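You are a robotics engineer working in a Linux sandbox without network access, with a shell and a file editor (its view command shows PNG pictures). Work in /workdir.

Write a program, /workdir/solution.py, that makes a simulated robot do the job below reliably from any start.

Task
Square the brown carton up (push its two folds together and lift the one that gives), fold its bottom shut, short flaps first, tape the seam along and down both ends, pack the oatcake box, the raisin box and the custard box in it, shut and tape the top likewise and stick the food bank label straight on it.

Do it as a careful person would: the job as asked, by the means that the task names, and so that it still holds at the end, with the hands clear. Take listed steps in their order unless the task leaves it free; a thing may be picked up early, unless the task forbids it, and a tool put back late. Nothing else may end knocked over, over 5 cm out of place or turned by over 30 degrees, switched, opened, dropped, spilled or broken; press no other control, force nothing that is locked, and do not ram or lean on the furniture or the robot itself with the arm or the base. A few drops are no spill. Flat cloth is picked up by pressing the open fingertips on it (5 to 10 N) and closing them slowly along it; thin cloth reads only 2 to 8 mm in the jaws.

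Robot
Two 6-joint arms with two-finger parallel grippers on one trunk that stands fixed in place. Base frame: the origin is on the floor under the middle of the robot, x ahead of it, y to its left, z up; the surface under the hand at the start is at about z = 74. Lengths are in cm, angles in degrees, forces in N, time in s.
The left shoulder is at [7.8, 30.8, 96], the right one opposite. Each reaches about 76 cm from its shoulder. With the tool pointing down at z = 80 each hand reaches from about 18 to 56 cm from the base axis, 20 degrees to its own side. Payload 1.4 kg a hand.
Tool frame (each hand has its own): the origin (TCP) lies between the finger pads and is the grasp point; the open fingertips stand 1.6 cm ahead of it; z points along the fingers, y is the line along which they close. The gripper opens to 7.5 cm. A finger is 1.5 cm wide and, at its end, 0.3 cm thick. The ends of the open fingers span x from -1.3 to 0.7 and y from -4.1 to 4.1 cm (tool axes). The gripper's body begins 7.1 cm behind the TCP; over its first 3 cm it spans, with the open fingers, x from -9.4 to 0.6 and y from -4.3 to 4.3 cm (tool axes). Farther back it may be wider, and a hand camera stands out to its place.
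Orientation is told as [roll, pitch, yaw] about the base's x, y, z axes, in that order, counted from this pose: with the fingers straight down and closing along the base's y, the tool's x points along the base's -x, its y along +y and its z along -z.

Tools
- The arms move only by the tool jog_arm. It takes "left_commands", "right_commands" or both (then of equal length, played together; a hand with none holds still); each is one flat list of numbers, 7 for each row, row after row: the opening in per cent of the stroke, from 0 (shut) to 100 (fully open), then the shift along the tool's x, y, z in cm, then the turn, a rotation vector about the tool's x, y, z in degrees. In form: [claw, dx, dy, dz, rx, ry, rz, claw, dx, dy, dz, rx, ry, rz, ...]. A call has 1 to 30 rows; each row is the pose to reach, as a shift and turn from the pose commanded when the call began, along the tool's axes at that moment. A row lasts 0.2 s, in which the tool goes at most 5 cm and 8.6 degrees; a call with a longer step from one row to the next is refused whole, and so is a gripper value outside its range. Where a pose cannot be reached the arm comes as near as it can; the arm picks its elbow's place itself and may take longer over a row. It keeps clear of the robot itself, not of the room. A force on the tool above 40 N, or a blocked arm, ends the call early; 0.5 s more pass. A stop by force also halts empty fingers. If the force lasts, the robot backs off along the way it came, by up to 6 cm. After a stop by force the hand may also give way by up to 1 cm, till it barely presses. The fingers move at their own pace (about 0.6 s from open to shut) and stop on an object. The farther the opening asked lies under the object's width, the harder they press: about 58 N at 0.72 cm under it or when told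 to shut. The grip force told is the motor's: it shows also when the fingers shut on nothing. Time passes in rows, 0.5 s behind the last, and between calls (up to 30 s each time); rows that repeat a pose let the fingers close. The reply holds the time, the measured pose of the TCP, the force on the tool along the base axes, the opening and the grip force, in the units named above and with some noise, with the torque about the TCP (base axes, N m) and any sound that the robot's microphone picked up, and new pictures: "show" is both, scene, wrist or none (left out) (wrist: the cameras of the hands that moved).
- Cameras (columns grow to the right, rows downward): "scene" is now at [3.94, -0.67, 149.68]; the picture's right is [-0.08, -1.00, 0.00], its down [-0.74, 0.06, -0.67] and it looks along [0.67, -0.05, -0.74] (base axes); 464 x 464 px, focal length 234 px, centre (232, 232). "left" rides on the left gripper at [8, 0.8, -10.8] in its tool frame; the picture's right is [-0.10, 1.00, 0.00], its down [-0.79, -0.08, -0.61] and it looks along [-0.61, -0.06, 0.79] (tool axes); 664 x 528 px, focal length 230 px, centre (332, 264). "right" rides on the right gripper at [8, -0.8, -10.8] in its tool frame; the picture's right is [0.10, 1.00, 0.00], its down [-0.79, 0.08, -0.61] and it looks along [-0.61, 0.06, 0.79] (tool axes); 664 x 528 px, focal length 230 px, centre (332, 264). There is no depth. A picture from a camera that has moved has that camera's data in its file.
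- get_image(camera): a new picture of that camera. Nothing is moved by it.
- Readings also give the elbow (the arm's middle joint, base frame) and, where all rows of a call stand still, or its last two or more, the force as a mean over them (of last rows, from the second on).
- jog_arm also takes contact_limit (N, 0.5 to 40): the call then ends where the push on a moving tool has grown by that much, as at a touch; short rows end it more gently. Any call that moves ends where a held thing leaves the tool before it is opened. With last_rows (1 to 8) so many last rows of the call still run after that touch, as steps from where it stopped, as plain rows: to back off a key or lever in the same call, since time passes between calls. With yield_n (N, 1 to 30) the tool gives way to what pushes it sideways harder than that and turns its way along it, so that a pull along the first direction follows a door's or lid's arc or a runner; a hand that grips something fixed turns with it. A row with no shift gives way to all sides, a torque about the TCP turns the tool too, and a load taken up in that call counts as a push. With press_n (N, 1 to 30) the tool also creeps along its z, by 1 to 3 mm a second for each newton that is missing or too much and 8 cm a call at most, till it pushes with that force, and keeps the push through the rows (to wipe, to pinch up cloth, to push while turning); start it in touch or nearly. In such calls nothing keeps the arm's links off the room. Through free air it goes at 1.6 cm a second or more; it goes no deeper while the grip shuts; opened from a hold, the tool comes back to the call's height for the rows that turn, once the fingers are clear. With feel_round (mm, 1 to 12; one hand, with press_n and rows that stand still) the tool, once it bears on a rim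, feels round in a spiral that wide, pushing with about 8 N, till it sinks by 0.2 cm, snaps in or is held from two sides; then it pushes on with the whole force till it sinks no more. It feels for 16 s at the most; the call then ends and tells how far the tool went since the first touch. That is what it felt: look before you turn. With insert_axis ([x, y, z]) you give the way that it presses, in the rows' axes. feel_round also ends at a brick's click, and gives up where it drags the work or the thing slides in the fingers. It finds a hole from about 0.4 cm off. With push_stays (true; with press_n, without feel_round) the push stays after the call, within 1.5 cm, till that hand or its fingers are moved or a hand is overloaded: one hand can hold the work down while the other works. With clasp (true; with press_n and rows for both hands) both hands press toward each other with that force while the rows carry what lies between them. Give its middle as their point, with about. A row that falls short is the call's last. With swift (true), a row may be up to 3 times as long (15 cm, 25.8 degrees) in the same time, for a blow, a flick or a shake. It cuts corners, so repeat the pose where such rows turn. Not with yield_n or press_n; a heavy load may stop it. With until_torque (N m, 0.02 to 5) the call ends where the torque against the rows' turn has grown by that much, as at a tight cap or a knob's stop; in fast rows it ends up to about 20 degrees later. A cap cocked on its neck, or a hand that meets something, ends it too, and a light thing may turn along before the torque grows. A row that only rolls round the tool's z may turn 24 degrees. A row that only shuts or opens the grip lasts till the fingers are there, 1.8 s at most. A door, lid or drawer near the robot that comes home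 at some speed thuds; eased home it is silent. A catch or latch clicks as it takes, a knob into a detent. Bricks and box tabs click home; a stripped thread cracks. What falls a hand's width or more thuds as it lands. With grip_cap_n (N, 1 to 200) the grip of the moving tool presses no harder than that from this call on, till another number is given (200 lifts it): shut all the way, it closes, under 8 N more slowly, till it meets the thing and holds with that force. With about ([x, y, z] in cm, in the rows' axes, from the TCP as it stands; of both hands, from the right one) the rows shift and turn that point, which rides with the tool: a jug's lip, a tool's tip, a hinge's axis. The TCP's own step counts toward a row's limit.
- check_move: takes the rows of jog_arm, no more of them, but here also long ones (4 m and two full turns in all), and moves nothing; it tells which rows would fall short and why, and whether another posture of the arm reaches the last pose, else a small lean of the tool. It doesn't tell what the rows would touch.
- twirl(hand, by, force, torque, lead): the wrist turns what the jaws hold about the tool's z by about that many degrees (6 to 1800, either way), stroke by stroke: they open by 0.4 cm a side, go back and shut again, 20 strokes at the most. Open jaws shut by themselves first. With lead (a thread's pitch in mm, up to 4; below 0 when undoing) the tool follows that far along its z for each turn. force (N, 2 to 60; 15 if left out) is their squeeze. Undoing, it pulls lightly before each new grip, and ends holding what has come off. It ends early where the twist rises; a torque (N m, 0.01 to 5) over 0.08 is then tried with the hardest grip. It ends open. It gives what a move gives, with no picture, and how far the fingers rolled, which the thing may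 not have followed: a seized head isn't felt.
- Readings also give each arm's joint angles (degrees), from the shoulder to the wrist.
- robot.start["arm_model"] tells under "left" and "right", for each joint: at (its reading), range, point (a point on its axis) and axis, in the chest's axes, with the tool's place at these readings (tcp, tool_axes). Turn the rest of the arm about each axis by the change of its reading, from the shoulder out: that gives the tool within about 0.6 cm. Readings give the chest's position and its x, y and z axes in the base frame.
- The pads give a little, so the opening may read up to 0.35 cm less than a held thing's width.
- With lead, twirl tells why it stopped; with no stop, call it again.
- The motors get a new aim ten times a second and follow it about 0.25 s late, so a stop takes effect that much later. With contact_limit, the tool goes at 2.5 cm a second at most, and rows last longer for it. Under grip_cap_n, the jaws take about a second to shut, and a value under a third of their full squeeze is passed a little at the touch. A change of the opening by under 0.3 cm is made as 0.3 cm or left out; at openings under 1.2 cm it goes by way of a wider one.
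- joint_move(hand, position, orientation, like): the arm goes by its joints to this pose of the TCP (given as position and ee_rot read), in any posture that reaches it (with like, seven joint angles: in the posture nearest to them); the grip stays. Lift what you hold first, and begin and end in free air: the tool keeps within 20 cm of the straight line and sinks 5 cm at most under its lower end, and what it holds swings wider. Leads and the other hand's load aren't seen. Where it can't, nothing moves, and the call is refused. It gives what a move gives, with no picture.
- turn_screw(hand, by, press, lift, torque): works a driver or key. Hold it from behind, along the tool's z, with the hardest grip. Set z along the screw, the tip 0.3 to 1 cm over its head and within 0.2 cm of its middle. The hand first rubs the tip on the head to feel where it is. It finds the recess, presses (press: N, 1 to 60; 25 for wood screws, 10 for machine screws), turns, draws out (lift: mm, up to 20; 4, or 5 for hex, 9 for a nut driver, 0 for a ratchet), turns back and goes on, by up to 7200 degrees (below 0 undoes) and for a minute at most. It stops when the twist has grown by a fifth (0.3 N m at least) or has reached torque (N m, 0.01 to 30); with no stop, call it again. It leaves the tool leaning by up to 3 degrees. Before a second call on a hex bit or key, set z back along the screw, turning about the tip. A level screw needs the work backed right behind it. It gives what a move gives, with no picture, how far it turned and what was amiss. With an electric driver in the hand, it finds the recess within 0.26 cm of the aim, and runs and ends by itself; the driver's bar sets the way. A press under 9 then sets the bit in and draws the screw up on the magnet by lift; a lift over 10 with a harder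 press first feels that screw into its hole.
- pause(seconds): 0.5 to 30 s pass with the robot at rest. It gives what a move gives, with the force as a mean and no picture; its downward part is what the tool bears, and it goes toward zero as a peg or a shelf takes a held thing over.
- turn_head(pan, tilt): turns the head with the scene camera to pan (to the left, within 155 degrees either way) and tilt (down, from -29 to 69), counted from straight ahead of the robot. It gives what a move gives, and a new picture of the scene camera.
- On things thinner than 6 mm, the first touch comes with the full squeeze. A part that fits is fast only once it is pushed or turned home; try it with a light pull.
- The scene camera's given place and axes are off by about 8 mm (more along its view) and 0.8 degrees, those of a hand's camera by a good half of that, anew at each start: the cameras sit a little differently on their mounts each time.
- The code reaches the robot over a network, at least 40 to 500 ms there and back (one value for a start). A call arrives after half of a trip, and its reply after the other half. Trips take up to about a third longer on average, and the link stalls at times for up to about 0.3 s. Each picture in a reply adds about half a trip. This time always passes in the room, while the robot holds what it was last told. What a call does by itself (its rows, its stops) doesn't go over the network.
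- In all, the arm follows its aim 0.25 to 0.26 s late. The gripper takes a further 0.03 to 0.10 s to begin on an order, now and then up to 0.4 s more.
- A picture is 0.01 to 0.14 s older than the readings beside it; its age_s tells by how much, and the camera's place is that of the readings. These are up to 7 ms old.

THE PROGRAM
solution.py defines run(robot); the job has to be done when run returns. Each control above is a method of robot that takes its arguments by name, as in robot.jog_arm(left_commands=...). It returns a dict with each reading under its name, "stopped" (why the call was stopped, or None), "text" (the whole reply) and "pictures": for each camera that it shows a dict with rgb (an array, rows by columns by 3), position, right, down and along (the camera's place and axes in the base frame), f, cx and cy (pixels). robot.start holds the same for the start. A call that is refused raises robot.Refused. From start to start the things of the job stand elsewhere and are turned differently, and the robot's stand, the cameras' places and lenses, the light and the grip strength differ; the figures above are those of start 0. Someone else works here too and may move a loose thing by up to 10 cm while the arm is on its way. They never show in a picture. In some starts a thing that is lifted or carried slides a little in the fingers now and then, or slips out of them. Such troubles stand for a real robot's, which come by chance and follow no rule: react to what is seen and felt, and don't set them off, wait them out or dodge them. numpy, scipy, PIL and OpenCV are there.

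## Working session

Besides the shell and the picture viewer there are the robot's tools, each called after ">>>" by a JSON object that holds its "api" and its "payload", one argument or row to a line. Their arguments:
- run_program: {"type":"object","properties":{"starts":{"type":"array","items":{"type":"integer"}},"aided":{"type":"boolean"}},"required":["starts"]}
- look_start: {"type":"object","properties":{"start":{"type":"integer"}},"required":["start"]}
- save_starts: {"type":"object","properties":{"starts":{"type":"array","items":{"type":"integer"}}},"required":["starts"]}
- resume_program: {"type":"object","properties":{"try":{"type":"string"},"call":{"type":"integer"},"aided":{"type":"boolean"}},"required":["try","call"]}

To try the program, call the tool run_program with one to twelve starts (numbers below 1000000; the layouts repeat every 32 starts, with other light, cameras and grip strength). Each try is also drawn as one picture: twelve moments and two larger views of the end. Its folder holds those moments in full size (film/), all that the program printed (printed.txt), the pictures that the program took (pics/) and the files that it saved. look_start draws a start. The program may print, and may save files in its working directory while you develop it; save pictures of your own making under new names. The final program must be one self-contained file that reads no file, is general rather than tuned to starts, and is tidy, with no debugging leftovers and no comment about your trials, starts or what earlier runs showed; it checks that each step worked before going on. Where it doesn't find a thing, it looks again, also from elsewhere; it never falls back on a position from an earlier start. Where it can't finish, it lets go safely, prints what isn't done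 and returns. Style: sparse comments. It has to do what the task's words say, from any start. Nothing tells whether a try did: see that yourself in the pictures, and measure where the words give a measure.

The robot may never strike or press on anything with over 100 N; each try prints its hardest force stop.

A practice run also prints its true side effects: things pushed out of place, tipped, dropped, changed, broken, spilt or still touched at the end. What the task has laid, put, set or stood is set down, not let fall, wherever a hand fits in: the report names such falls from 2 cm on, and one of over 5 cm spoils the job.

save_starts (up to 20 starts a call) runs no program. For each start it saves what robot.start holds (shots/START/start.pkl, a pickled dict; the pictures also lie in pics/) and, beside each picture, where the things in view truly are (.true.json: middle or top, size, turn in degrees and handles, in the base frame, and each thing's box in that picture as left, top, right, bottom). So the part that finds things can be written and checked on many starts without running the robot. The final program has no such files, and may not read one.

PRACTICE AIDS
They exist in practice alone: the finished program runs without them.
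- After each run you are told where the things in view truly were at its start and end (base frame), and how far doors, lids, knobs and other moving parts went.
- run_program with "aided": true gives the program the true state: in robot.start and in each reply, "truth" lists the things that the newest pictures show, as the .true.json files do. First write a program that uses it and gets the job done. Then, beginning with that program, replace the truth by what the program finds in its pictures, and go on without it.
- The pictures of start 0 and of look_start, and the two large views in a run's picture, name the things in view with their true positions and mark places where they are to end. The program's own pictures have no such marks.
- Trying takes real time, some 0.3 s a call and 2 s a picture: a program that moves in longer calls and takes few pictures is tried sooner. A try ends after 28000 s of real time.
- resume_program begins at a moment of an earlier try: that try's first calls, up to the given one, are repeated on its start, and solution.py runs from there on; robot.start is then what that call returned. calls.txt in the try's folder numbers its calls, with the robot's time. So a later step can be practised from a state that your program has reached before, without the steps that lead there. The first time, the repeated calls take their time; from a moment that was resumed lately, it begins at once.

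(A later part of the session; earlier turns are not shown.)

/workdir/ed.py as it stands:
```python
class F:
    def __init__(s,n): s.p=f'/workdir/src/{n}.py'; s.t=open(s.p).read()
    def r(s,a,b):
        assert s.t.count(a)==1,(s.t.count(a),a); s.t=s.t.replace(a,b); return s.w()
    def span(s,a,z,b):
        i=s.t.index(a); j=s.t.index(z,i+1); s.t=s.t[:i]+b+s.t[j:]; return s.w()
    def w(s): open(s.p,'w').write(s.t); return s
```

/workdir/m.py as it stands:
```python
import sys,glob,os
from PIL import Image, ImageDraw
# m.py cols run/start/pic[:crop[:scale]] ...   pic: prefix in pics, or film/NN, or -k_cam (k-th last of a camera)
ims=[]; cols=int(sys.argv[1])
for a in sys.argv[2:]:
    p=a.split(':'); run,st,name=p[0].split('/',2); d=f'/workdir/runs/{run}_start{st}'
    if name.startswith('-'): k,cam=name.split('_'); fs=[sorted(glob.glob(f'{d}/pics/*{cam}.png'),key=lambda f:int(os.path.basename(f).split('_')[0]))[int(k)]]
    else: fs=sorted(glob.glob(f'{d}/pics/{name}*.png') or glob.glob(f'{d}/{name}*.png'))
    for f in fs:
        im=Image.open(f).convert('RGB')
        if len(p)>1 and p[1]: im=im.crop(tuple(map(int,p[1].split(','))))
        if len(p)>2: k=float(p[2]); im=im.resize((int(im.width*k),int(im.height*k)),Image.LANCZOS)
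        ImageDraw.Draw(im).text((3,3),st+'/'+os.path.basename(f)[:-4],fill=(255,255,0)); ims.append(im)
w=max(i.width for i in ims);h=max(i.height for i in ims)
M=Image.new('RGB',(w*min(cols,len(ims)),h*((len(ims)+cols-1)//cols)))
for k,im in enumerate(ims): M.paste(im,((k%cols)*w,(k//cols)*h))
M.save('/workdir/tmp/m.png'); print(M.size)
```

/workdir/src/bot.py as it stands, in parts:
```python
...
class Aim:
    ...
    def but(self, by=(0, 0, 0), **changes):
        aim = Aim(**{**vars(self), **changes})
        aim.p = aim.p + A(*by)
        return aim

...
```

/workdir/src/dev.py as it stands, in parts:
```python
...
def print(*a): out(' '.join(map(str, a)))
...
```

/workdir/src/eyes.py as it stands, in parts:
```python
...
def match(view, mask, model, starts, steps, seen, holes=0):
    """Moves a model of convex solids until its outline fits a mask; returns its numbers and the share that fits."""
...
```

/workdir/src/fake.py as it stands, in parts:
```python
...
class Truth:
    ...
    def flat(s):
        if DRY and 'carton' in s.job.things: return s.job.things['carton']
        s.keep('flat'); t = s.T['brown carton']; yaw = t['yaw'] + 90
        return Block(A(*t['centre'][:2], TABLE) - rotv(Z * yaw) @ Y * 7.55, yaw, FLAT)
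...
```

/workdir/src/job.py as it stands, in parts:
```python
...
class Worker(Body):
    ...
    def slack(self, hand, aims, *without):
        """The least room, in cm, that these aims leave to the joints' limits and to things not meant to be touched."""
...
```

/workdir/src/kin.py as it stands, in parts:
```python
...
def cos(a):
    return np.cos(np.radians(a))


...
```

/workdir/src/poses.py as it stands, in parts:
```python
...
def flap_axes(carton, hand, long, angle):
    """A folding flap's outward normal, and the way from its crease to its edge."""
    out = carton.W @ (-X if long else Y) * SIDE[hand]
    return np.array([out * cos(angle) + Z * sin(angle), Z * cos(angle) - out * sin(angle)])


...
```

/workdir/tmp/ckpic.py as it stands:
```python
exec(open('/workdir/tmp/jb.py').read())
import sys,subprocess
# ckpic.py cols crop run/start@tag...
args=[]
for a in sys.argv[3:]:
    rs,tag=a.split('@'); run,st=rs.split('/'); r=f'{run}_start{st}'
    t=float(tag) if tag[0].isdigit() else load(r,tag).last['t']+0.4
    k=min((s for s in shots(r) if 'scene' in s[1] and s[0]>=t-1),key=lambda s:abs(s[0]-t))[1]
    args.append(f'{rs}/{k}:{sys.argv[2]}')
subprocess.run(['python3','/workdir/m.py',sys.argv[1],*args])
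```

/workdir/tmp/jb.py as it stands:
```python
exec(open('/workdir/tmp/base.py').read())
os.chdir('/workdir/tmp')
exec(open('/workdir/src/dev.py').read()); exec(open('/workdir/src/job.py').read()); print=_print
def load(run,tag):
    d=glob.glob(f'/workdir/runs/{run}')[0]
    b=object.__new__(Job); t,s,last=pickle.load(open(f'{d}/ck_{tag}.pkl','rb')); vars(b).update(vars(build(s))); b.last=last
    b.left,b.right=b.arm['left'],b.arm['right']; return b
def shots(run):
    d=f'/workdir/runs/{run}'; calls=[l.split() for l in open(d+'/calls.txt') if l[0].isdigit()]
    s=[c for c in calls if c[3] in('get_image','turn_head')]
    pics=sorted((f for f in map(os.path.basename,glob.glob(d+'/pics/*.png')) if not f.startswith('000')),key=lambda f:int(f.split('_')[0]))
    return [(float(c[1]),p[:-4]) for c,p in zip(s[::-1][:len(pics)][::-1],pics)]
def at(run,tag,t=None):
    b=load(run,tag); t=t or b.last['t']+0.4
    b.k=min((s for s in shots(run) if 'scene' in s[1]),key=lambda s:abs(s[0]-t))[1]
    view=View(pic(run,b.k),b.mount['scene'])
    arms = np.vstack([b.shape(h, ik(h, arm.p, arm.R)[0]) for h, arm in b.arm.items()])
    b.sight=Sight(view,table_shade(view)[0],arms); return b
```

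```bash
cd /workdir; for r in 142_start31 119_start1 119_start26 127_start4 119_start9 127_start11 142_start23 119_start30; do echo $r $(grep -B3 -m1 "^\[lay" runs/$r/full.txt | grep survey | tail -1 | cut -c1-140); done; ls runs/142_start31/pics | head -50 | tr '\n' ' '; ls runs/142_start31/film; python3 tmp/ckpic.py 2 60,60,420,340:2 142/31@111 142/31@159
```

```text
142_start31 [survey t84] gun[50.5 -67.5]8 fee[72.1 -14.8]3 rai[36.7 32.7]-90 oat[46.4 32.1]87 cus[54.9 32.8]87
119_start1 [survey t90] gun[49.2 -62.5]10 fee[75. -10.]-0 oat[35.9 31.4]-89 rai[45.4 33.6]-88 cus[54.7 30.7]88
119_start26 [survey t83] gun[52.7 -58.7]-0 fee[73. -15.]1 cus[39.8 40.4]0 oat[41.4 31.2]3 rai[53.5 40.8]6
127_start4 [survey t74] gun[48.7 -64.8]8 fee[71.5 -10.4]26 oat[31.9 31.6]87 cus[49.1 33.7]-5 rai[42.7 26.7]-1
119_start9 [survey t114] gun[44.9 -56.9]24 fee[67.6 4. ]16 rai[29.9 45.5]-4 oat[27.5 32.9]85 cus[40.7 42. ]87
127_start11 [survey t73] gun[40.2 -55. ]6 fee[71.7 -0.5]-19 cus[31.7 42.5]-88 oat[41.2 41.4]-86 rai[35. 29.3]0
142_start23 [survey t77] gun[45.7 -58.9]26 fee[68.5 -2.8]-5 oat[26.9 36.4]-90 rai[36.3 37.5]-85 cus[45. 37.1]-86
119_start30 [survey t52] cus[68.3 13.5]53 gun[49.7 -52.9]11 fee[75.1 0.1]-0 oat[36.8 41.7]88 rai[46.1 43.6]88
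000_left.json 000_left.png 000_right.json 000_right.png 000_scene.json 000_scene.png 002_scene.json 002_scene.png 003_scene.json 003_scene.png 004_scene.json 004_scene.png 005_scene.json 005_scene.png 009_left.json 009_left.png 023_scene.json 023_scene.png 027_left.json 027_left.png 043_scene.json 043_scene.png 047_left.json 047_left.png 063_scene.json 063_scene.png 064_scene.json 064_scene.png 065_scene.json 065_scene.png 068_scene.json 068_scene.png 075_scene.json 075_scene.png 078_scene.json 078_scene.png 106_scene.json 106_scene.png 108_scene.json 108_scene.png 114_scene.json 114_scene.png 116_scene.json 116_scene.png 141_scene.json 141_scene.png 143_scene.json 143_scene.png 168_scene.json 168_scene.png 00_0s.png
01_17s.png
02_39s.png
03_75s.png
04_92s.png
05_111s.png
06_150s.png
07_178s.png
08_232s.png
09_293s.png
10_327s.png
11_338s.png
(1440, 560)
```

View /workdir/tmp/m.png

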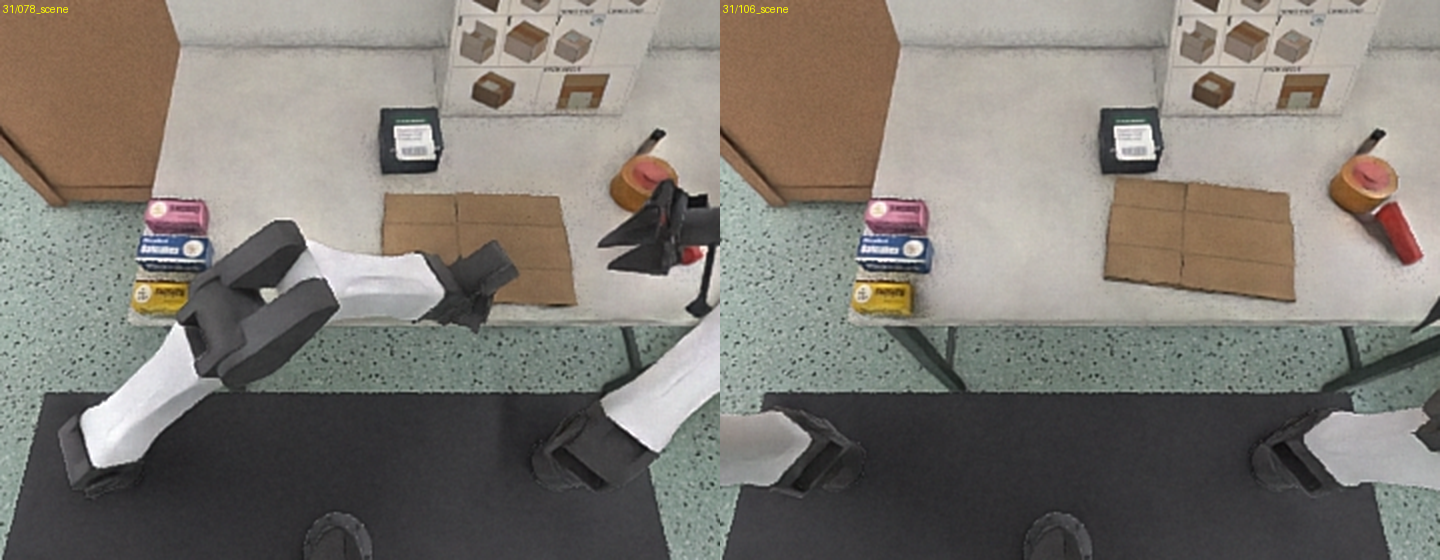

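```bash
cd /workdir; python3 - <<'E'
from ed import F
j=F('job')
j.r('''        return min(room, self.slack('right', right, 'carton'), self.slack('left', [feel.but(Z * 5, f=Z * 0), feel, hold], 'carton'))''',
'''        left = min(self.slack('left', [feel.but(Z * 5, f=Z * 0), feel, hold], 'carton'), (flat.foot[1] + 19) / 2)
        return min(room, left, self.slack('right', right, 'carton'))''')
j.r("for y in range(-26, -3, 2) for yaw","for y in range(-20, -3, 2) for yaw")
j.r("abs(b.yaw) / 4 + abs(b.foot[1] + 13) / 3)","abs(b.yaw) / 4 + abs(b.foot[1] + 12) / 3 + 9 * (b.foot[1] < -15))")
j.r("1.0, np.interp(flat.foot[1], [-24, -16], [0.3, 0.45])","1.0, 0.45")
j.r("            x, up = x + 0.8 * (thickness < 0.55), up - height + (0.7 if thickness < 0.55 else 0.85)","            x, up = (x + 0.8, up - height + 0.7) if thickness < 0.55 else (x, up - max(height - 0.85, 0.2))")
E
grep -vE "survey|align|roll t|heard" runs/142_start3/full.txt | awk '/== pack3/{p=1} p' | cut -c1-165 | head -90
```

```text
== pack3 939.7
[carton t945] [38. -1.7] 4.50 h18.1 a5 fit0.99 
[carton t945] [38. -1.7] 4.10 h18.1 a4 fit0.99 
[unmoved t951] carton [0.1 -0.2] -0.40 0.98 Le[0.2 -0.2 0.2] Re[-0. 0. 0.] lw=88
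[crs t955] 14 -0.27 4 0 [0. 0.] bro[30.6, -2.6, 79.3] y94 t90 Le[-0. -0.3 -0. ] Re[-0.1 0.2 0. ] ltf=16 lw=88 rtf=15
[crs t956] 24 0.23 3.20 0 [0.1 0.1] bro[30.5, -2.6, 79.2] y94 t90 Le[-0.4 0.3 -0.1] Re[0.2 -0.2 0.1] ltf=22 lw=88 rtf=20
[crs t957] 34 0.36 3.40 0 [-0.2 0.1] bro[30.5, -2.6, 79.2] y94 t90 Le[-0.4 0.5 -0.2] Re[0.1 -0.3 0.2] ltf=31 lw=88 rtf=28
[crs t958] 46 0.27 3.90 0 [-0.8 0. ] bro[30.5, -2.6, 79.2] y94 t90 Le[-0.4 0.7 -0.1] Re[0.1 -0.3 -0.1] ltf=45 lw=88 rtf=39
[crs t959] 60 0.10 4.50 0 [-1.3 -0.4] bro[30.5, -2.6, 79.2] y94 t90 Le[-0.4 0.7 -0.3] Re[0.1 -0.5 -0.2] ltf=59 lw=88 rtf=54
[crs t960] 75 0.06 4.80 0 [-1. -0.8] bro[30.5, -2.6, 79.2] y94 t90 Le[-0.3 0.7 -0.2] Re[0.2 -0.7 -0.1] ltf=73 lw=88 rtf=68
[crs t962] 92 -0.35 5.00 0 [-0.5 -0.5] bro[30.5, -2.6, 79.2] y94 t90 Le[-0.2 0.7 -0.4] Re[0.2 -0.8 -0.2] ltf=96 lw=88 rtf=92
[crs t963] 110 -0.56 4 0 [0.] bro[30.5, -2.6, 79.2] y94 t90 Le[-0.2 0.8 -0.3] Re[0.1 -0.1 -0.1] ltf=96 lw=88 rtf=112
[crs t964] 130 -0.22 3.00 0 [0.3] bro[30.5, -2.6, 79.2] y94 t90 Le[0.1 0.3 0. ] Re[0.1 -0.2 -0.1] ltf=96 lw=88 rtf=130
[crs t965] 147 0.01 2.60 0 [0.6] bro[30.5, -2.6, 79.2] y94 t90 Le[-0. 0. 0.] Re[0.1 -0.2 -0.1] ltf=96 lw=88 rtf=146
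[crs t966] 159 0.13 2.60 0 [0.6] bro[30.5, -2.6, 79.2] y94 t90 Le[0.2 -0.1 0.1] Re[0.1 -0.2 -0.1] ltf=96 lw=88 rtf=157
[short t975] Le[0.1 0. -0.2] Re[0. -0.2 -0.3] ltf=57 lw=88 rtf=93
[carton t980] [38. -1.7] 4.50 h18.1 a4 fit0.99 
== short2 980.2
[carton t980] [37.9 -1.6] 4.90 h18.1 a5 fit0.99 
[flaps t980] 0 0 
[carton t980] [37.9 -1.6] 4.90 h18.1 a5 fit0.99 
[unmoved t988] carton [-0.1 0. ] -1.10 0.99 Le[-0.2 0.3 -0.3] Re[0.3 0.2 0.5] ltf=57 lw=88 rtf=93
[anchor t996] Le[0.1 0.1 -0.3] Re[-0.1 -0.7 -0.4] ltf=97 lw=88 rtf=93
[crease t998] 12 -0.73 5.50 0 [0.] bro[30.6, -2.6, 79.3] y94 t90 Le[0.7 0.4 0. ] Re[-0.1 -0.3 -0. ] ftf=5 ltf=97 lw=88 rtf=93
[crease t999] 18 -0.33 4.20 0 [0.3] bro[30.6, -2.6, 79.3] y94 t90 Le[0.3 0.2 -0.2] Re[-0.1 -0.3 -0. ] ftf=6 ltf=97 lw=88 rtf=93
[crease t1000] 24 0.04 3.60 0 [0.1] bro[30.6, -2.6, 79.3] y94 t90 Le[-0.2 0.1 -0.2] Re[-0.1 -0.3 -0. ] ftf=7 ltf=97 lw=88 rtf=93
[crease t1001] 30 0.19 3.70 0 [-0.2] bro[30.6, -2.6, 79.3] y94 t90 Le[-0.4 -0.1 -0.4] Re[-0.1 -0.3 -0. ] ftf=10 ltf=97 lw=88 rtf=93
[crease t1002] 36 0.32 4.00 0 [-1.] bro[30.6, -2.5, 79.3] y94 t90 Le[-0.7 -0.1 -0.5] Re[-0. -0.3 -0. ] ftf=13 ltf=97 lw=88 rtf=93
[crease t1003] 43 0.46 4.60 0 [-1.6] bro[30.8, -2.4, 79.3] y93 t90 Le[-1.1 -0.4 -0.6] Re[0.1 -0.3 -0. ] ftf=14 ltf=97 lw=88 rtf=93
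[crease t1004] 43 0.38 5.40 0 [-1.5] bro[30.9, -2.3, 79.3] y93 t90 Le[-1.1 -0.4 -0.6] Re[0.1 -0.3 -0. ] ftf=14 ltf=97 lw=88 rtf=93
[crease t1005] 50 0.42 6.10 0 [-1.5] bro[31.1, -2.2, 79.3] y92 t90 Le[-1.5 -0.5 -0.8] Re[0.2 -0.3 -0. ] ftf=14 ltf=97 lw=88 rtf=93
[crease t1006] 58 -0.16 6.90 0 [-1.3] bro[31.2, -2.1, 79.3] y91 t90 Le[-2.5 -0.4 -1.7] Re[0.3 -0.3 -0. ] ftf=11 ltf=97 lw=88 rtf=93
[crease t1010] 66 -1.41 5.50 0 [0.] bro[33.7, -2.0, 79.3] y90 t90 Le[-1.4 1.3 -2.1] Re[-0. -0.3 -0.3] ftf=2 ltf=87 lw=88 rtf=93
[crease t1011] 74 -0.64 3.00 0 [-0.8] bro[34.3, -2.3, 79.3] y92 t90 Le[-1.  0.5 -0.9] Re[-0. -0.3 -0.3] ftf=2 ltf=87 lw=88 rtf=93
[crease t1012] 82 -0.42 2.00 0 [-0.6] bro[34.5, -2.5, 79.3] y93 t90 Le[-1.  0.2 -0.6] Re[-0. -0.3 -0.3] ftf=4 ltf=86 lw=88 rtf=93
[crease t1013] 90 -0.06 2.00 0 [-0.3] bro[34.8, -2.6, 79.3] y94 t90 Le[-0.9 -0. -0.1] Re[-0. -0.3 -0.3] ftf=6 ltf=87 lw=88 rtf=93
[crease t1028] 12 -3.39 5.50 0 [0.] bro[35.1, -2.7, 79.2] y94 t90 Le[-0.6 0.6 -1.5] Re[-3.2 -0.3 -1.4] ltf=57 lw=88 rtf=93
[crease t1029] 18 -1.16 2.00 0 [-1.] bro[35.1, -2.7, 79.2] y94 t90 Le[-1.4 1.2 -2. ] Re[-1.1 0.1 -0.3] ltf=57 lw=88 rtf=93
[crease t1030] 24 -1.14 2.00 0 [-0.9] bro[35.1, -2.7, 79.2] y94 t90 Le[-1.4 1.2 -2. ] Re[-1.1 0. -0.4] ltf=57 lw=88 rtf=93
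[crease t1031] 30 -1.14 2.00 0 [-0.8] bro[35.1, -2.7, 79.2] y94 t90 Le[-1.4 1.1 -2. ] Re[-1. -0. -0.5] ltf=57 lw=88 rtf=93
[crease t1032] 36 -1.24 2.00 0 [-0.7] bro[35.1, -2.7, 79.2] y94 t90 Le[-1.4 1.1 -2. ] Re[-1.1 -0.2 -0.6] ltf=57 lw=88 rtf=93
[crease t1033] 43 -1.20 2.00 0 [-0.5] bro[35.1, -2.7, 79.2] y94 t90 Le[-1.4 1.2 -2. ] Re[-1. -0.2 -0.7] ltf=57 lw=88 rtf=93
[crease t1034] 50 -1.21 2.00 0 [-0.3] bro[35.1, -2.7, 79.2] y94 t90 Le[-1.5 1.1 -2. ] Re[-1. -0.3 -0.8] ltf=57 lw=88 rtf=93
[crease t1035] 58 -0.58 2.00 0 [-0.] bro[35.1, -2.7, 79.2] y94 t90 Le[-1.5 1.2 -2.1] Re[-0.4 -0.1 -0.4] ltf=60 lw=88 rtf=93
[crease t1036] 66 -0.00 2.00 0 [0.1] bro[35.1, -2.7, 79.2] y94 t90 Le[-1.5 1.2 -2.1] Re[-0.1 0.  0. ] ltf=61 lw=88 rtf=93
[crease t1037] 74 0.37 2.00 0 [0.2] bro[35.1, -2.7, 79.2] y94 t90 Le[-1.6 1.2 -2.1] Re[0.1 0.3 0.3] ltf=65 lw=88 rtf=93
[crease t1038] 82 0.65 2.70 0 [0.1] bro[35.1, -2.7, 79.2] y94 t90 Le[-1.7 1.2 -2.1] Re[0.4 0.4 0.6] ltf=69 lw=88 rtf=93
[crease t1039] 82 0.41 3.80 0 [0.1] bro[35.1, -2.7, 79.2] y94 t90 Le[-1.6 1.2 -2.1] Re[0.4 0.4 0.4] ltf=70 lw=88 rtf=93
[crease t1040] 90 0.02 4.60 0 [-0.] bro[35.1, -2.7, 79.2] y94 t90 Le[-1.7 1.2 -2.1] Re[0.4 0.7 0. ] ltf=79 lw=88 rtf=93
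[short t1052] Le[0.  0.1 -0.1] Re[0. -0.2 -0.1] ltf=57 lw=88 rtf=93
[carton t1057] [43.1 -2.3] 3.70 h18.1 a4 fit0.99 
[flaps t1057] 0 0 
[carton t1057] [43.1 -2.4] 3.40 h18.1 a3 fit0.99 
[unmoved t1064] carton [0.1 0. ] 0.40 0.99 Le[-0. -0.4 0.3] Re[0.3 0.3 0.4] ltf=57 lw=88 rtf=93
[carton t1079] [38.6 -2.5] 1.90 h18.1 a2 fit0.99 
[unmoved t1085] carton [-0.2 0. ] -0.40 0.99 Le[-0.1 0.2 0. ] Re[0.2 0.1 0.3] ltf=57 lw=88 rtf=93
[anchor t1093] Le[0.2 -0.2 0. ] Re[-0.2 -0.7 -0.4] ltf=97 lw=88 rtf=93
[crease t1094] 12 -0.81 5.50 0 [0.] bro[31.1, -3.0, 79.3] y91 t90 Le[0.9 0. 0.3] Re[-0.1 -0.3 -0. ] ftf=6 ltf=97 lw=88 rtf=93
[crease t1095] 18 -0.31 4.00 0 [0.7] bro[31.1, -3.0, 79.3] y91 t90 Le[0.3 -0. -0.1] Re[-0.1 -0.3 -0. ] ftf=6 ltf=97 lw=88 rtf=93
[crease t1096] 24 -0.05 3.50 0 [0.7] bro[31.1, -3.0, 79.3] y91 t90 Le[-0.1 -0.3 -0.3] Re[-0.1 -0.3 -0. ] ftf=8 ltf=97 lw=88 rtf=93
[crease t1097] 30 0.22 3.40 0 [0.3] bro[31.1, -3.0, 79.3] y91 t90 Le[-0.6 -0.2 -0.6] Re[-0.1 -0.3 -0. ] ftf=10 ltf=97 lw=88 rtf=93
[crease t1098] 36 0.30 3.80 0 [-0.7] bro[31.2, -2.9, 79.3] y91 t90 Le[-0.7 -0.2 -0.5] Re[-0. -0.3 -0. ] ftf=13 ltf=97 lw=88 rtf=93
[crease t1099] 43 0.40 4.30 0 [-1.6] bro[31.5, -2.6, 79.3] y89 t90 Le[-1. -0.4 -0.5] Re[0.1 -0.3 -0. ] ftf=14 ltf=97 lw=88 rtf=93
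[crease t1100] 50 0.22 5.00 0 [-1.5] bro[31.7, -2.5, 79.3] y89 t90 Le[-1.7 -0.4 -1.1] Re[0.2 -0.2 -0. ] ftf=14 ltf=97 lw=88 rtf=93
[crease t1101] 58 -0.31 5.40 0 [-1.3] bro[32.1, -2.4, 79.3] y88 t90 Le[-2.4 -0.3 -1.9] Re[0.5 -0.3 -0. ] ftf=10 ltf=97 lw=88 rtf=93
[crease t1106] 66 -1.40 5.50 0 [0.] bro[34.1, -3.1, 79.3] y91 t90 Le[-1.4 1.2 -2.1] Re[-0.1 -0.1 -0.4] ftf=2 ltf=80 lw=88 rtf=93
[crease t1107] 74 -0.83 3.00 0 [-0.8] bro[34.9, -3.2, 79.3] y92 t90 Le[-0.8 0.6 -1.1] Re[-0.1 -0.1 -0.4] ltf=73 lw=88 rtf=93
[crease t1108] 82 -0.34 2.00 0 [-0.6] bro[35.6, -3.3, 79.3] y92 t90 Le[-0.7 0.3 -0.4] Re[-0.1 -0.1 -0.4] ltf=72 lw=88 rtf=93
[crease t1109] 90 -0.17 2.00 0 [-0.3] bro[36.2, -3.2, 79.3] y91 t90 Le[-0.7 0.1 -0.2] Re[-0.1 -0.1 -0.4] ltf=72 lw=88 rtf=93
[crease t1124] 12 -3.46 5.50 0 [0.] bro[36.2, -3.3, 79.2] y91 t90 Le[-0.8 1. -1.9] Re[-3.3 -0.2 -1.2] ltf=57 lw=88 rtf=93
[crease t1125] 18 -1.30 2.00 0 [-0.7] bro[36.2, -3.3, 79.2] y91 t90 Le[-2.  1.9 -2.5] Re[-1.3 -0. -0.3] ltf=57 lw=88 rtf=93
[crease t1126] 24 -1.39 2.00 0 [-0.5] bro[36.2, -3.3, 79.2] y91 t90 Le[-2.  1.9 -2.5] Re[-1.3 0. -0.5] ltf=57 lw=88 rtf=93
[crease t1127] 30 -1.43 2.00 0 [-0.4] bro[36.2, -3.3, 79.2] y91 t90 Le[-2.  1.9 -2.5] Re[-1.3 -0.1 -0.7] ltf=57 lw=88 rtf=93
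[crease t1128] 36 -1.35 2.00 0 [-0.3] bro[36.2, -3.3, 79.2] y91 t90 Le[-2.3 2.2 -2.6] Re[-1.2 -0.1 -0.6] ltf=57 lw=88 rtf=93
[crease t1129] 43 -1.46 2.00 0 [-0.1] bro[36.2, -3.3, 79.2] y91 t90 Le[-2.3 2.2 -2.5] Re[-1.2 -0.3 -0.8] ltf=57 lw=88 rtf=93
[crease t1130] 50 -1.24 2.00 0 [0.2] bro[36.2, -3.3, 79.2] y91 t90 Le[-2.3 2.2 -2.6] Re[-1. -0.3 -0.8] ltf=58 lw=88 rtf=93
[crease t1131] 58 -0.68 2.00 0 [0.5] bro[36.2, -3.3, 79.2] y91 t90 Le[-2.4 2.2 -2.6] Re[-0.5 -0.1 -0.5] ltf=61 lw=88 rtf=93
[crease t1132] 66 -0.28 2.00 0 [0.6] bro[36.2, -3.3, 79.2] y91 t90 Le[-2.4 2.2 -2.6] Re[-0.1 0.1 -0.2] ltf=64 lw=88 rtf=93
[crease t1133] 74 -0.00 2.00 0 [0.6] bro[36.2, -3.3, 79.2] y91 t90 Le[-2.6 2.3 -2.7] Re[0.1 0.4 -0. ] ltf=69 lw=88 rtf=93
[crease t1134] 82 0.35 2.00 0 [0.6] bro[36.2, -3.3, 79.2] y91 t90 Le[-2.7 2.3 -2.7] Re[0.3 0.4 0.3] ltf=72 lw=88 rtf=93
[crease t1135] 90 0.09 2.60 0 [0.5] bro[36.1, -3.5, 79.2] y91 t90 Le[-2.7 2.3 -2.7] Re[0.3 0.5 0.1] ltf=80 lw=88 rtf=93
[short t1147] Le[-0.1 0.1 -0.4] Re[0.1 -0.3 -0.1] ltf=57 lw=88 rtf=93
[carton t1152] [44.6 -4.8] -3.00 h18.1 a-3 fit0.99 
[flaps t1152] 5 0 
[carton t1152] [44.5 -4.7] -3.40 h18.1 a-3 fit0.99 
[unmoved t1159] carton [0. -0.1] 0.00 0.99 Le[-0.2 -0.1 0. ] Re[-0.1 -0.  0.1] ltf=57 lw=88 rtf=93
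[clasp t1164] 0.02 Le[0.2 0.2 -0. ] Re[-0. -0.5 -0.2] ltf=57 lw=88 rtf=93
[swung t1167] Le[-0.7 -0.7 -0. ] Re[1. -0.2 0.2] ltf=57 lw=88 rtf=93
[carton t1174] [42.9 -0.9] 6.70 h18.1 a7 fit0.99 
[unmoved t1180] carton [0.1 0.1] 0.40 1.00 Le[-0.1 -0.3 0.3] Re[0.4 0.3 0.5] ltf=57 lw=88 rtf=93
```

```bash
cd /workdir; sed -n 122,146p src/poses.py; cat > tmp/cr.py <<'E'
import glob,re,sys
for r in sys.argv[2:]:
  for f in sorted(glob.glob(f'/workdir/runs/{r}_start*/full.txt')):
    seqs=[]; last=99; packed=False
    for l in open(f):
        packed|=l.startswith('[pack') or l.startswith('[anchor')
        m=re.match(r'\[crease t(\d+)\] (\S+) (\S+) (\S+) ',l)
        if m:
            a=float(m[2])
            if a<last: seqs.append([])
            last=a; seqs[-1].append((a,float(m[3]),float(m[4]),dict(re.findall(r'(\w+)=(-?\d+)',l)),packed))
    done=set()
    for s in seqs:
        kinds=['ftf','btf'] if s[0][4] else ['bbf','fbf']
        n=sum(1 for d in done if d[0]==s[0][4])
        if n>1: continue
        done.add((s[0][4],n))
        if f'{int(s[0][4])}{n}'!=sys.argv[1]: continue
        k=min(kinds,key=lambda k:abs(int(s[0][3].get(k,99))-10))
        print(f"{f.split('/')[3]:12s}",' '.join(f"{a:.0f}:{d.get(k,'?')}/{lag:.1f}/{p:.1f}" for a,lag,p,d,_ in [[x for x in s if x[0]==aa][-1] for aa in (12,18,24,36,50,58,74,90) if any(x[0]==aa for x in s)]))
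E
python3 tmp/cr.py 10 127 142; echo; python3 tmp/cr.py 11 142; echo;  python3 tmp/cr.py 00 142; echo;  python3 tmp/cr.py 01 142
```

```text
def corner(carton, skew, far, left):
    """The foot of one corner of the standing carton, with its end walls so many degrees out of square."""
    return carton.at(far * WIDE * cos(skew), left * LONG + far * WIDE * sin(skew))


def flap_axes(carton, hand, long, angle):
    """A folding flap's outward normal, and the way from its crease to its edge."""
    out = carton.W @ (-X if long else Y) * SIDE[hand]
    return np.array([out * cos(angle) + Z * sin(angle), Z * cos(angle) - out * sin(angle)])


def flap_aim(carton, hinge, hand, long, angle, out=0, push=0, down=0):
    s, axes = SIDE[hand], flap_axes(carton, hand, long, angle)
    if long:
        way = np.interp(carton.foot[0] + carton.yaw * 0.3 + hinge * 0.4, [47, 53], [91, 73])
        out += (s < 0) * 2.3 * cos(way) * max(1 - angle / 45, 0)
        p = carton.at(-s * WIDE, 2 * s - 1 - (hinge == UPRIGHT), hinge) + A(0.5 + out, np.interp(angle, [30, 90], [6, 5.5])) @ axes
        tilt = np.interp(carton.foot[0], [36, 39], [54, 60]) if hinge == UPTURNED else np.interp(angle, [30, 58, 90], [54, 50, 34])
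        R, at = lean(0, tilt) if s > 0 else lean(way, 57), TIP
    else:
        p = carton.at(0, s * LONG, hinge - 0.4) + A(0.3 + out, 5.9) @ axes
        R, at = lean(-s * 90, np.interp(angle, [0, 45, 90, 135, 152], [18, 22, 30, 28, 18])), TIP - X * np.interp(angle, [20, 60], [0.7, 0])
    return Aim(p, carton.W @ R, at, -push * axes[0] - Z * down, 100 * (s > 0 or not long))


127_start10  12:12/-0.4/5.5 18:13/0.1/4.8 24:16/0.3/5.0 36:30/-0.0/5.8 50:42/0.1/5.8 58:50/0.2/6.0 74:68/0.1/5.7 90:86/0.1/6.1
127_start11  12:8/-0.4/5.5 18:10/-0.1/4.7 24:11/0.2/4.5 36:19/0.4/5.5 50:34/0.2/6.8 58:40/0.4/7.2 74:63/0.1/7.9 90:85/-0.1/8.2
127_start14  12:5/-1.1/5.5 18:6/-0.5/3.5 24:9/-0.3/2.6 36:17/0.2/2.0 50:30/0.0/2.9 58:34/0.1/2.9 74:52/0.3/6.0 90:74/0.4/7.2
127_start16  12:12/-0.4/5.5 18:13/0.1/4.8 24:15/0.4/5.1 36:29/-0.0/6.1 50:41/0.2/6.1 58:48/0.3/6.4 74:66/0.3/6.2 90:88/-0.1/7.2
127_start29  12:10/-0.3/5.5 18:10/0.0/5.0 24:11/0.3/5.0 36:14/0.3/6.4 50:5/-0.5/6.9 58:4/-0.8/6.0 74:2/-0.6/3.6 90:2/0.3/2.3
127_start4   12:15/0.1/5.5 18:20/0.1/6.5 24:26/0.2/6.8 36:39/0.1/7.2 50:57/0.1/7.6 58:69/-0.1/7.7 74:73/0.3/6.9 90:?/0.4/9.6
127_start6   12:4/-0.0/5.5 18:4/0.2/5.5 24:4/0.0/5.9 36:4/0.1/6.2 50:3/-0.6/5.5 58:3/-0.8/4.5 74:4/-0.6/3.6 90:4/0.2/2.4
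127_start7   12:8/-0.4/5.5 18:10/-0.1/4.7 24:10/0.1/4.6 36:11/0.3/5.4 50:4/-0.4/5.6 58:3/-0.9/4.8 74:5/-0.9/3.4 90:8/0.1/2.0
142_start12  12:10/-0.4/5.5 18:12/-0.1/4.7 24:15/0.1/4.6 36:26/0.2/5.1 50:38/0.3/5.9 58:47/0.2/6.4 74:66/0.1/5.7 90:83/0.2/6.1
142_start16  12:12/-0.3/5.5 18:12/0.1/4.9 24:14/0.4/5.1 36:26/0.3/6.6 50:42/0.1/7.4 58:50/0.2/7.6 74:66/0.3/5.8 90:85/0.2/6.7
142_start19  12:12/-0.3/5.5 18:13/0.1/4.9 24:16/0.3/5.0 36:28/0.2/6.1 50:42/0.2/6.8 58:50/0.3/7.1 74:68/0.2/6.0 90:88/0.0/6.5
142_start24  12:13/-0.2/5.5 18:14/0.2/5.1 24:18/0.3/5.4 36:30/0.2/6.5 50:44/0.2/6.9 58:53/0.2/7.2 74:68/0.3/6.0 90:?/-0.0/6.8
142_start27  12:11/-0.3/5.5 18:12/0.1/5.0 24:16/0.3/5.3 36:29/0.2/6.1 50:42/0.2/6.6 58:52/0.2/6.9 74:69/0.2/6.2 90:89/-0.0/6.7
142_start28  12:9/-0.3/5.5 18:10/0.1/4.9 24:12/0.3/5.1 36:26/0.2/7.2 50:40/0.2/7.8 58:50/0.2/8.2 74:67/0.3/6.2 90:88/-0.0/6.9
142_start3   12:5/-0.7/5.5 18:6/-0.3/4.2 24:7/0.0/3.6 36:13/0.3/4.0 50:14/0.4/6.1 58:11/-0.2/6.9 74:2/-0.6/3.0 90:6/-0.1/2.0
142_start5   12:9/-0.5/5.5 18:11/-0.1/4.5 24:12/0.1/4.3 36:16/0.4/6.0 50:30/0.4/7.3 58:41/0.3/8.0 74:57/0.2/10.0 90:89/-0.1/11.0
142_start6   12:14/0.3/5.5 18:21/0.2/6.9 24:28/0.2/7.3 36:40/0.1/7.8 50:56/0.1/8.0 58:66/0.0/8.2 74:79/0.1/5.7 90:?/0.3/6.2

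142_start12  12:17/-0.8/5.5 18:17/-0.1/4.1 24:20/0.3/4.0 36:31/0.2/8.9 50:51/-0.1/8.3 58:60/-0.1/8.1 74:82/-0.5/7.8 90:?/0.3/5.8
142_start16  12:21/-0.7/5.5 18:21/0.0/4.3 24:23/0.3/4.3 36:36/0.1/8.7 50:55/-0.1/8.8 58:64/-0.1/8.5 74:?/-1.4/5.9 90:?/0.5/5.0
142_start19  12:17/-0.7/5.5 18:17/-0.0/4.2 24:18/0.4/4.2 36:31/0.1/7.6 50:49/-0.2/8.0 58:55/0.1/7.5 74:75/-0.3/7.8 90:?/-0.3/6.1
142_start24  12:14/-0.6/5.5 18:14/0.0/4.3 24:16/0.3/4.4 36:36/-0.3/9.0 50:55/-0.5/7.4 58:62/-0.2/6.6 74:85/-0.7/6.3 90:?/0.6/6.8
142_start27  12:16/-0.4/5.5 18:18/0.1/4.8 24:20/0.4/4.9 36:33/0.1/7.1 50:51/-0.3/7.4 58:56/0.0/7.0 74:70/0.1/6.7 90:?/-0.4/5.6
142_start28  12:15/-0.5/5.5 18:16/0.0/4.6 24:18/0.4/4.7 36:31/-0.1/8.0 50:45/-0.1/7.3 58:52/-0.0/7.2 74:71/-0.3/6.9 90:81/0.1/5.9
142_start3   12:?/-3.4/5.5 18:?/-1.2/2.0 24:?/-1.1/2.0 36:?/-1.2/2.0 50:?/-1.2/2.0 58:?/-0.6/2.0 74:?/0.4/2.0 90:?/0.0/4.6
142_start5   12:20/0.1/5.5 18:22/0.4/5.6 24:27/0.3/6.3 36:40/-0.0/6.9 50:50/0.0/6.7 58:56/0.1/6.7 74:71/-0.1/7.1 90:?/-0.9/5.8
142_start6   12:18/-0.6/5.5 18:19/-0.0/4.4 24:20/0.4/4.4 36:38/-0.2/8.2 50:51/0.0/7.6 58:61/-0.0/7.7 74:86/-1.0/8.0 90:?/0.4/5.1

142_start12  12:15/-1.0/5.5 18:15/-0.2/3.7 24:16/0.3/3.4 36:25/0.4/7.8 50:59/-0.8/8.7 58:66/-0.5/7.2 74:85/-0.5/6.2 90:?/0.6/7.1
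142_start16  12:17/-0.2/5.5 18:25/-0.6/5.2 24:27/-0.0/4.2 36:33/0.3/5.3 50:58/-0.3/9.9 58:65/-0.1/9.4 74:?/-1.2/7.6 90:?/0.8/8.8
142_start18  12:16/-1.1/5.5 18:14/-0.1/3.6 24:17/0.2/4.3 36:25/0.3/4.9 50:56/-1.2/7.6 58:68/-1.4/5.4 74:71/0.1/2.0 90:85/0.3/2.5
142_start19  12:16/-0.6/5.5 18:16/0.2/4.5 24:21/0.1/4.8 36:34/-0.1/8.2 50:54/-0.4/7.0 58:60/-0.1/6.2 74:76/-0.0/5.7 90:?/0.1/5.1
142_start23  12:20/-0.4/5.5 18:22/0.1/4.8 24:24/0.3/5.9 36:48/-0.4/9.0 50:57/0.2/8.2 58:73/-0.5/8.6 74:40/-1.0/2.0 90:41/-0.9/2.0
142_start24  12:16/-0.4/5.5 18:19/-0.1/4.8 24:21/0.2/4.6 36:29/0.4/10.3 50:62/-0.5/11.4 58:80/-1.6/10.5 74:53/-1.5/2.0 90:61/-0.7/2.0
142_start27  12:16/-0.4/5.5 18:17/0.1/4.7 24:20/0.4/4.9 36:41/-0.6/7.2 50:52/-0.1/5.2 58:61/-0.2/4.9 74:77/-0.2/4.5 90:88/0.1/3.8
142_start28  12:15/-0.4/5.5 18:17/0.1/4.9 24:21/0.1/5.0 36:28/0.4/7.0 50:50/-0.4/7.1 58:56/-0.1/6.4 74:71/-0.1/6.3 90:85/-0.1/6.1
142_start3   12:14/-1.3/5.5 18:10/-0.1/3.1 24:12/0.3/3.9 36:25/-0.0/5.0 50:32/0.3/6.4 58:46/-0.0/9.3 74:76/-0.6/9.1 90:?/-0.1/7.0
142_start5   12:15/-0.6/5.5 18:15/0.1/4.4 24:18/0.2/4.5 36:27/0.3/6.6 50:44/0.1/6.2 58:55/-0.3/6.3 74:69/-0.1/5.3 90:80/0.0/5.7
142_start6   12:17/-0.1/5.5 18:20/0.1/5.4 24:22/0.4/6.5 36:44/-0.2/7.8 50:57/0.1/7.3 58:65/0.2/7.4 74:?/-1.2/5.8 90:?/0.7/6.4

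142_start12  12:11/-0.8/5.5 18:10/-0.0/4.1 24:11/0.3/4.1 36:21/0.3/6.0 50:32/0.4/6.7 58:49/-0.0/8.3 74:70/-0.1/8.1 90:?/-0.2/7.5
142_start16  12:11/-0.6/5.5 18:11/0.1/4.4 24:13/0.3/4.6 36:24/0.2/6.0 50:38/0.4/6.9 58:50/0.3/7.6 74:73/0.0/8.1 90:?/0.1/7.5
142_start18  12:8/-0.9/5.5 18:9/-0.1/3.9 24:12/0.1/3.8 36:19/-0.1/4.2 50:25/-0.0/3.8 58:30/0.1/3.7 74:53/0.2/4.4 90:85/-0.1/5.9
142_start19  12:10/-0.4/5.5 18:12/0.1/4.8 24:13/0.3/4.9 36:26/0.1/5.6 50:39/0.3/6.2 58:51/0.2/6.7 74:76/-0.2/7.0 90:?/0.2/6.1
142_start23  12:15/0.3/5.5 18:21/0.3/6.0 24:27/0.2/6.5 36:40/0.2/8.3 50:60/0.0/9.0 58:70/-0.1/9.0 74:89/-0.3/7.3 90:?/0.8/10.1
142_start24  12:15/-0.1/5.5 18:16/0.4/5.3 24:24/0.1/6.0 36:35/0.2/6.2 50:53/0.1/6.8 58:63/-0.0/6.9 74:86/-0.7/6.6 90:?/0.5/5.9
142_start27  12:11/-0.4/5.5 18:11/0.2/4.8 24:14/0.2/5.1 36:26/0.1/6.2 50:41/0.2/6.8 58:54/0.0/7.1 74:75/-0.0/7.0 90:?/0.3/6.4
142_start28  12:11/-0.3/5.5 18:11/0.2/5.0 24:14/0.2/5.4 36:26/0.1/5.9 50:41/0.1/8.0 58:50/0.3/8.2 74:80/-0.5/8.4 90:?/0.2/7.2
142_start3   12:5/-0.7/5.5 18:5/-0.1/4.2 24:8/0.1/4.0 36:13/0.2/4.5 50:15/0.1/5.6 58:10/-0.7/5.8 74:5/-1.3/2.0 90:3/-1.2/2.0
142_start5   12:12/0.2/5.5 18:16/0.3/5.9 24:23/0.2/6.5 36:35/0.1/6.8 50:52/-0.1/7.0 58:61/0.1/6.9 74:80/-0.1/6.4 90:?/0.4/5.9
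142_start6   12:12/0.2/5.5 18:17/0.2/6.8 24:25/0.1/7.2 36:36/0.4/7.9 50:61/-0.0/9.2 58:74/-0.1/9.1 74:?/-0.2/7.0 90:?/1.0/12.0
```

```bash
cd /workdir; python3 - <<'E'
from ed import F
j=F('job')
j.r("-2 * max(cos(angle), 0), 3)","-(4.5 if near else 2) * max(cos(angle), 0), 3)")
j.r("        for angle in angles:\n            for _ in range(5 if angle < 70 else 3):","        near = long and 'left' in hands\n        for angle in angles:\n            for _ in range(5 if angle < 70 else 3):")
j.r("                push, resist = np.clip(push + 1.8 * lag, 2, 12 if long else 7), np.clip(resist + 2 * slide, -5, 5)\n",
"                push = np.clip(push + 1.8 * lag, 5.5 if near and angle < 70 else 2, 12 if long else 7)\n                resist = np.clip(resist + 2 * slide, -5, 5)\n")
j.r("or not long and min(flap_axes(carton, h, long, angle)[1] @ off[h] for h in hands) < -3:","or min(flap_axes(carton, h, long, angle)[1] @ off[h] for h in hands) < -3:")
p=F('poses')
p.r("np.interp(angle, [30, 90], [6, 5.5])","np.interp(angle, [30, 90], [6, 5.75 + s / 4])")
E
python3 mk.py 142_start3@short2 until=long2 tries=2 loud=flaps
```

```text
resume 142_start3 call ['503', '980.2', 's', 'jog_arm'] 980.2
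undefined: set()
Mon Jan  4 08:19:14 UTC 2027
```

>>> {"api": "resume_program", "payload": {
  "try": "142_start3",
  "call": 503,
  "aided": true
}}

```text
start 3: the program ran to its end; ended at 1061 s after 54 calls; force stops 0; side effects: none; picture: runs/143_start3/film.png
truly, at the start (base frame, cm): brown carton middle [47.0, -7.5, 74.2], turned -90.0 degrees; oatcake box middle [34.4, 17.0, 76.0], turned 64.0 degrees; brown carton inside top [42.5, -7.5, 81.8], turned -90.0 degrees; raisin box middle [47.7, 17.2, 75.8], turned 84.0 degrees; custard box middle [58.7, 15.9, 76.1], turned -134.0 degrees; food bank label middle [69.0, 5.0, 81.5], turned -90.0 degrees; brown carton front bottom flap middle [38.1, -7.5, 74.2], turned to 0.0 degrees (shut 90.0, open 0.0); brown carton back bottom flap middle [38.1, -22.5, 75.1], turned to 0.0 degrees (shut 90.0, open 0.0); brown carton left bottom flap middle [38.5, -4.0, 74.8], turned to 0.0 degrees (shut 90.0, open 0.0); brown carton back wall middle [47.0, -22.5, 75.1], turned to 178.0 degrees (shut 90.0, open 0.0); brown carton left wall middle [47.0, -4.0, 74.8], turned to 2.0 degrees (shut 90.0, open 0.0); brown carton front top flap middle [55.9, -7.5, 74.2], turned to 0.0 degrees (shut 90.0, open 0.0); brown carton left top flap middle [55.5, -4.0, 74.8], turned to 0.0 degrees (shut 90.0, open 0.0); brown carton back top flap middle [55.9, -22.5, 75.1], turned to 0.0 degrees (shut 90.0, open 0.0); red tape gun middle [53.4, -44.6, 76.9], turned 10.0 degrees
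truly, at the end (base frame, cm): brown carton middle [31.6, -1.9, 79.2], turned 89.0 degrees; oatcake box middle [35.8, -4.6, 76.7], turned -89.0 degrees; brown carton inside top [39.3, -2.0, 74.8], turned 89.0 degrees; raisin box middle [43.2, -3.8, 76.4], turned -89.0 degrees; custard box middle [37.4, -5.7, 80.8], turned 1.0 degrees; food bank label middle [69.0, 5.0, 81.5], turned -90.0 degrees
truly, parts that move: brown carton front bottom flap turns from 90 (shut) to 0 (open) degrees: 0 at the start, -1.9 to 90.4 on the way, 90 at the end; brown carton back bottom flap turns from 90 (shut) to 0 (open) degrees: 0 at the start, -3.5 to 90.4 on the way, 90 at the end; brown carton left bottom flap turns from 90 (shut) to 0 (open) degrees: 0 at the start, 0 to 156.1 on the way, 89.7 at the end; brown carton back wall turns from 90 (shut) to 0 (open) degrees: 178 at the start, 45 to 178 on the way, 92.5 at the end; brown carton left wall turns from 90 (shut) to 0 (open) degrees: 2 at the start, 2 to 135 on the way, 87.5 at the end; brown carton front top flap turns from 90 (shut) to 0 (open) degrees: 0 at the start, -3.8 to 82.8 on the way, 47.6 at the end; brown carton left top flap turns from 90 (shut) to 0 (open) degrees: 0 at the start, 0 to 96.9 on the way, 88.6 at the end; brown carton back top flap turns from 90 (shut) to 0 (open) degrees: 0 at the start, -1.7 to 90.3 on the way, 52.3 at the end
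[flaps t980] -5 0 
[flaps t1056] 45 53 
END long2 1055.8
```

```bash
cd /workdir; python3 tmp/cr.py 10 143;  python3 tmp/cr.py 11 143; python3 mk.py 142_start23@long1 until=upright tries=1 loud=taped,toppled
```

```text
143_start3   12:6/-0.8/5.5 18:7/-0.4/5.5 24:8/-0.2/5.5 36:14/0.2/5.5 50:24/0.4/6.5 58:32/0.4/7.2 74:45/0.3/8.1 90:81/0.2/12.0
143_start3   12:15/-0.1/5.5 18:16/0.4/5.4 24:22/0.3/7.0 36:39/-0.2/7.0 50:50/0.0/6.5 58:58/0.1/6.6 74:74/-0.1/7.1 90:?/-0.3/5.8
resume 142_start23 call ['228', '459.6', 's', 'jog_arm'] 459.6
undefined: set()
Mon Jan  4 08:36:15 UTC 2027
```

```bash
cd /workdir; python3 mk.py tries=4; cp -r src src_bak143
```

```text
undefined: set()
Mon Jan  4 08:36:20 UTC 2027
```

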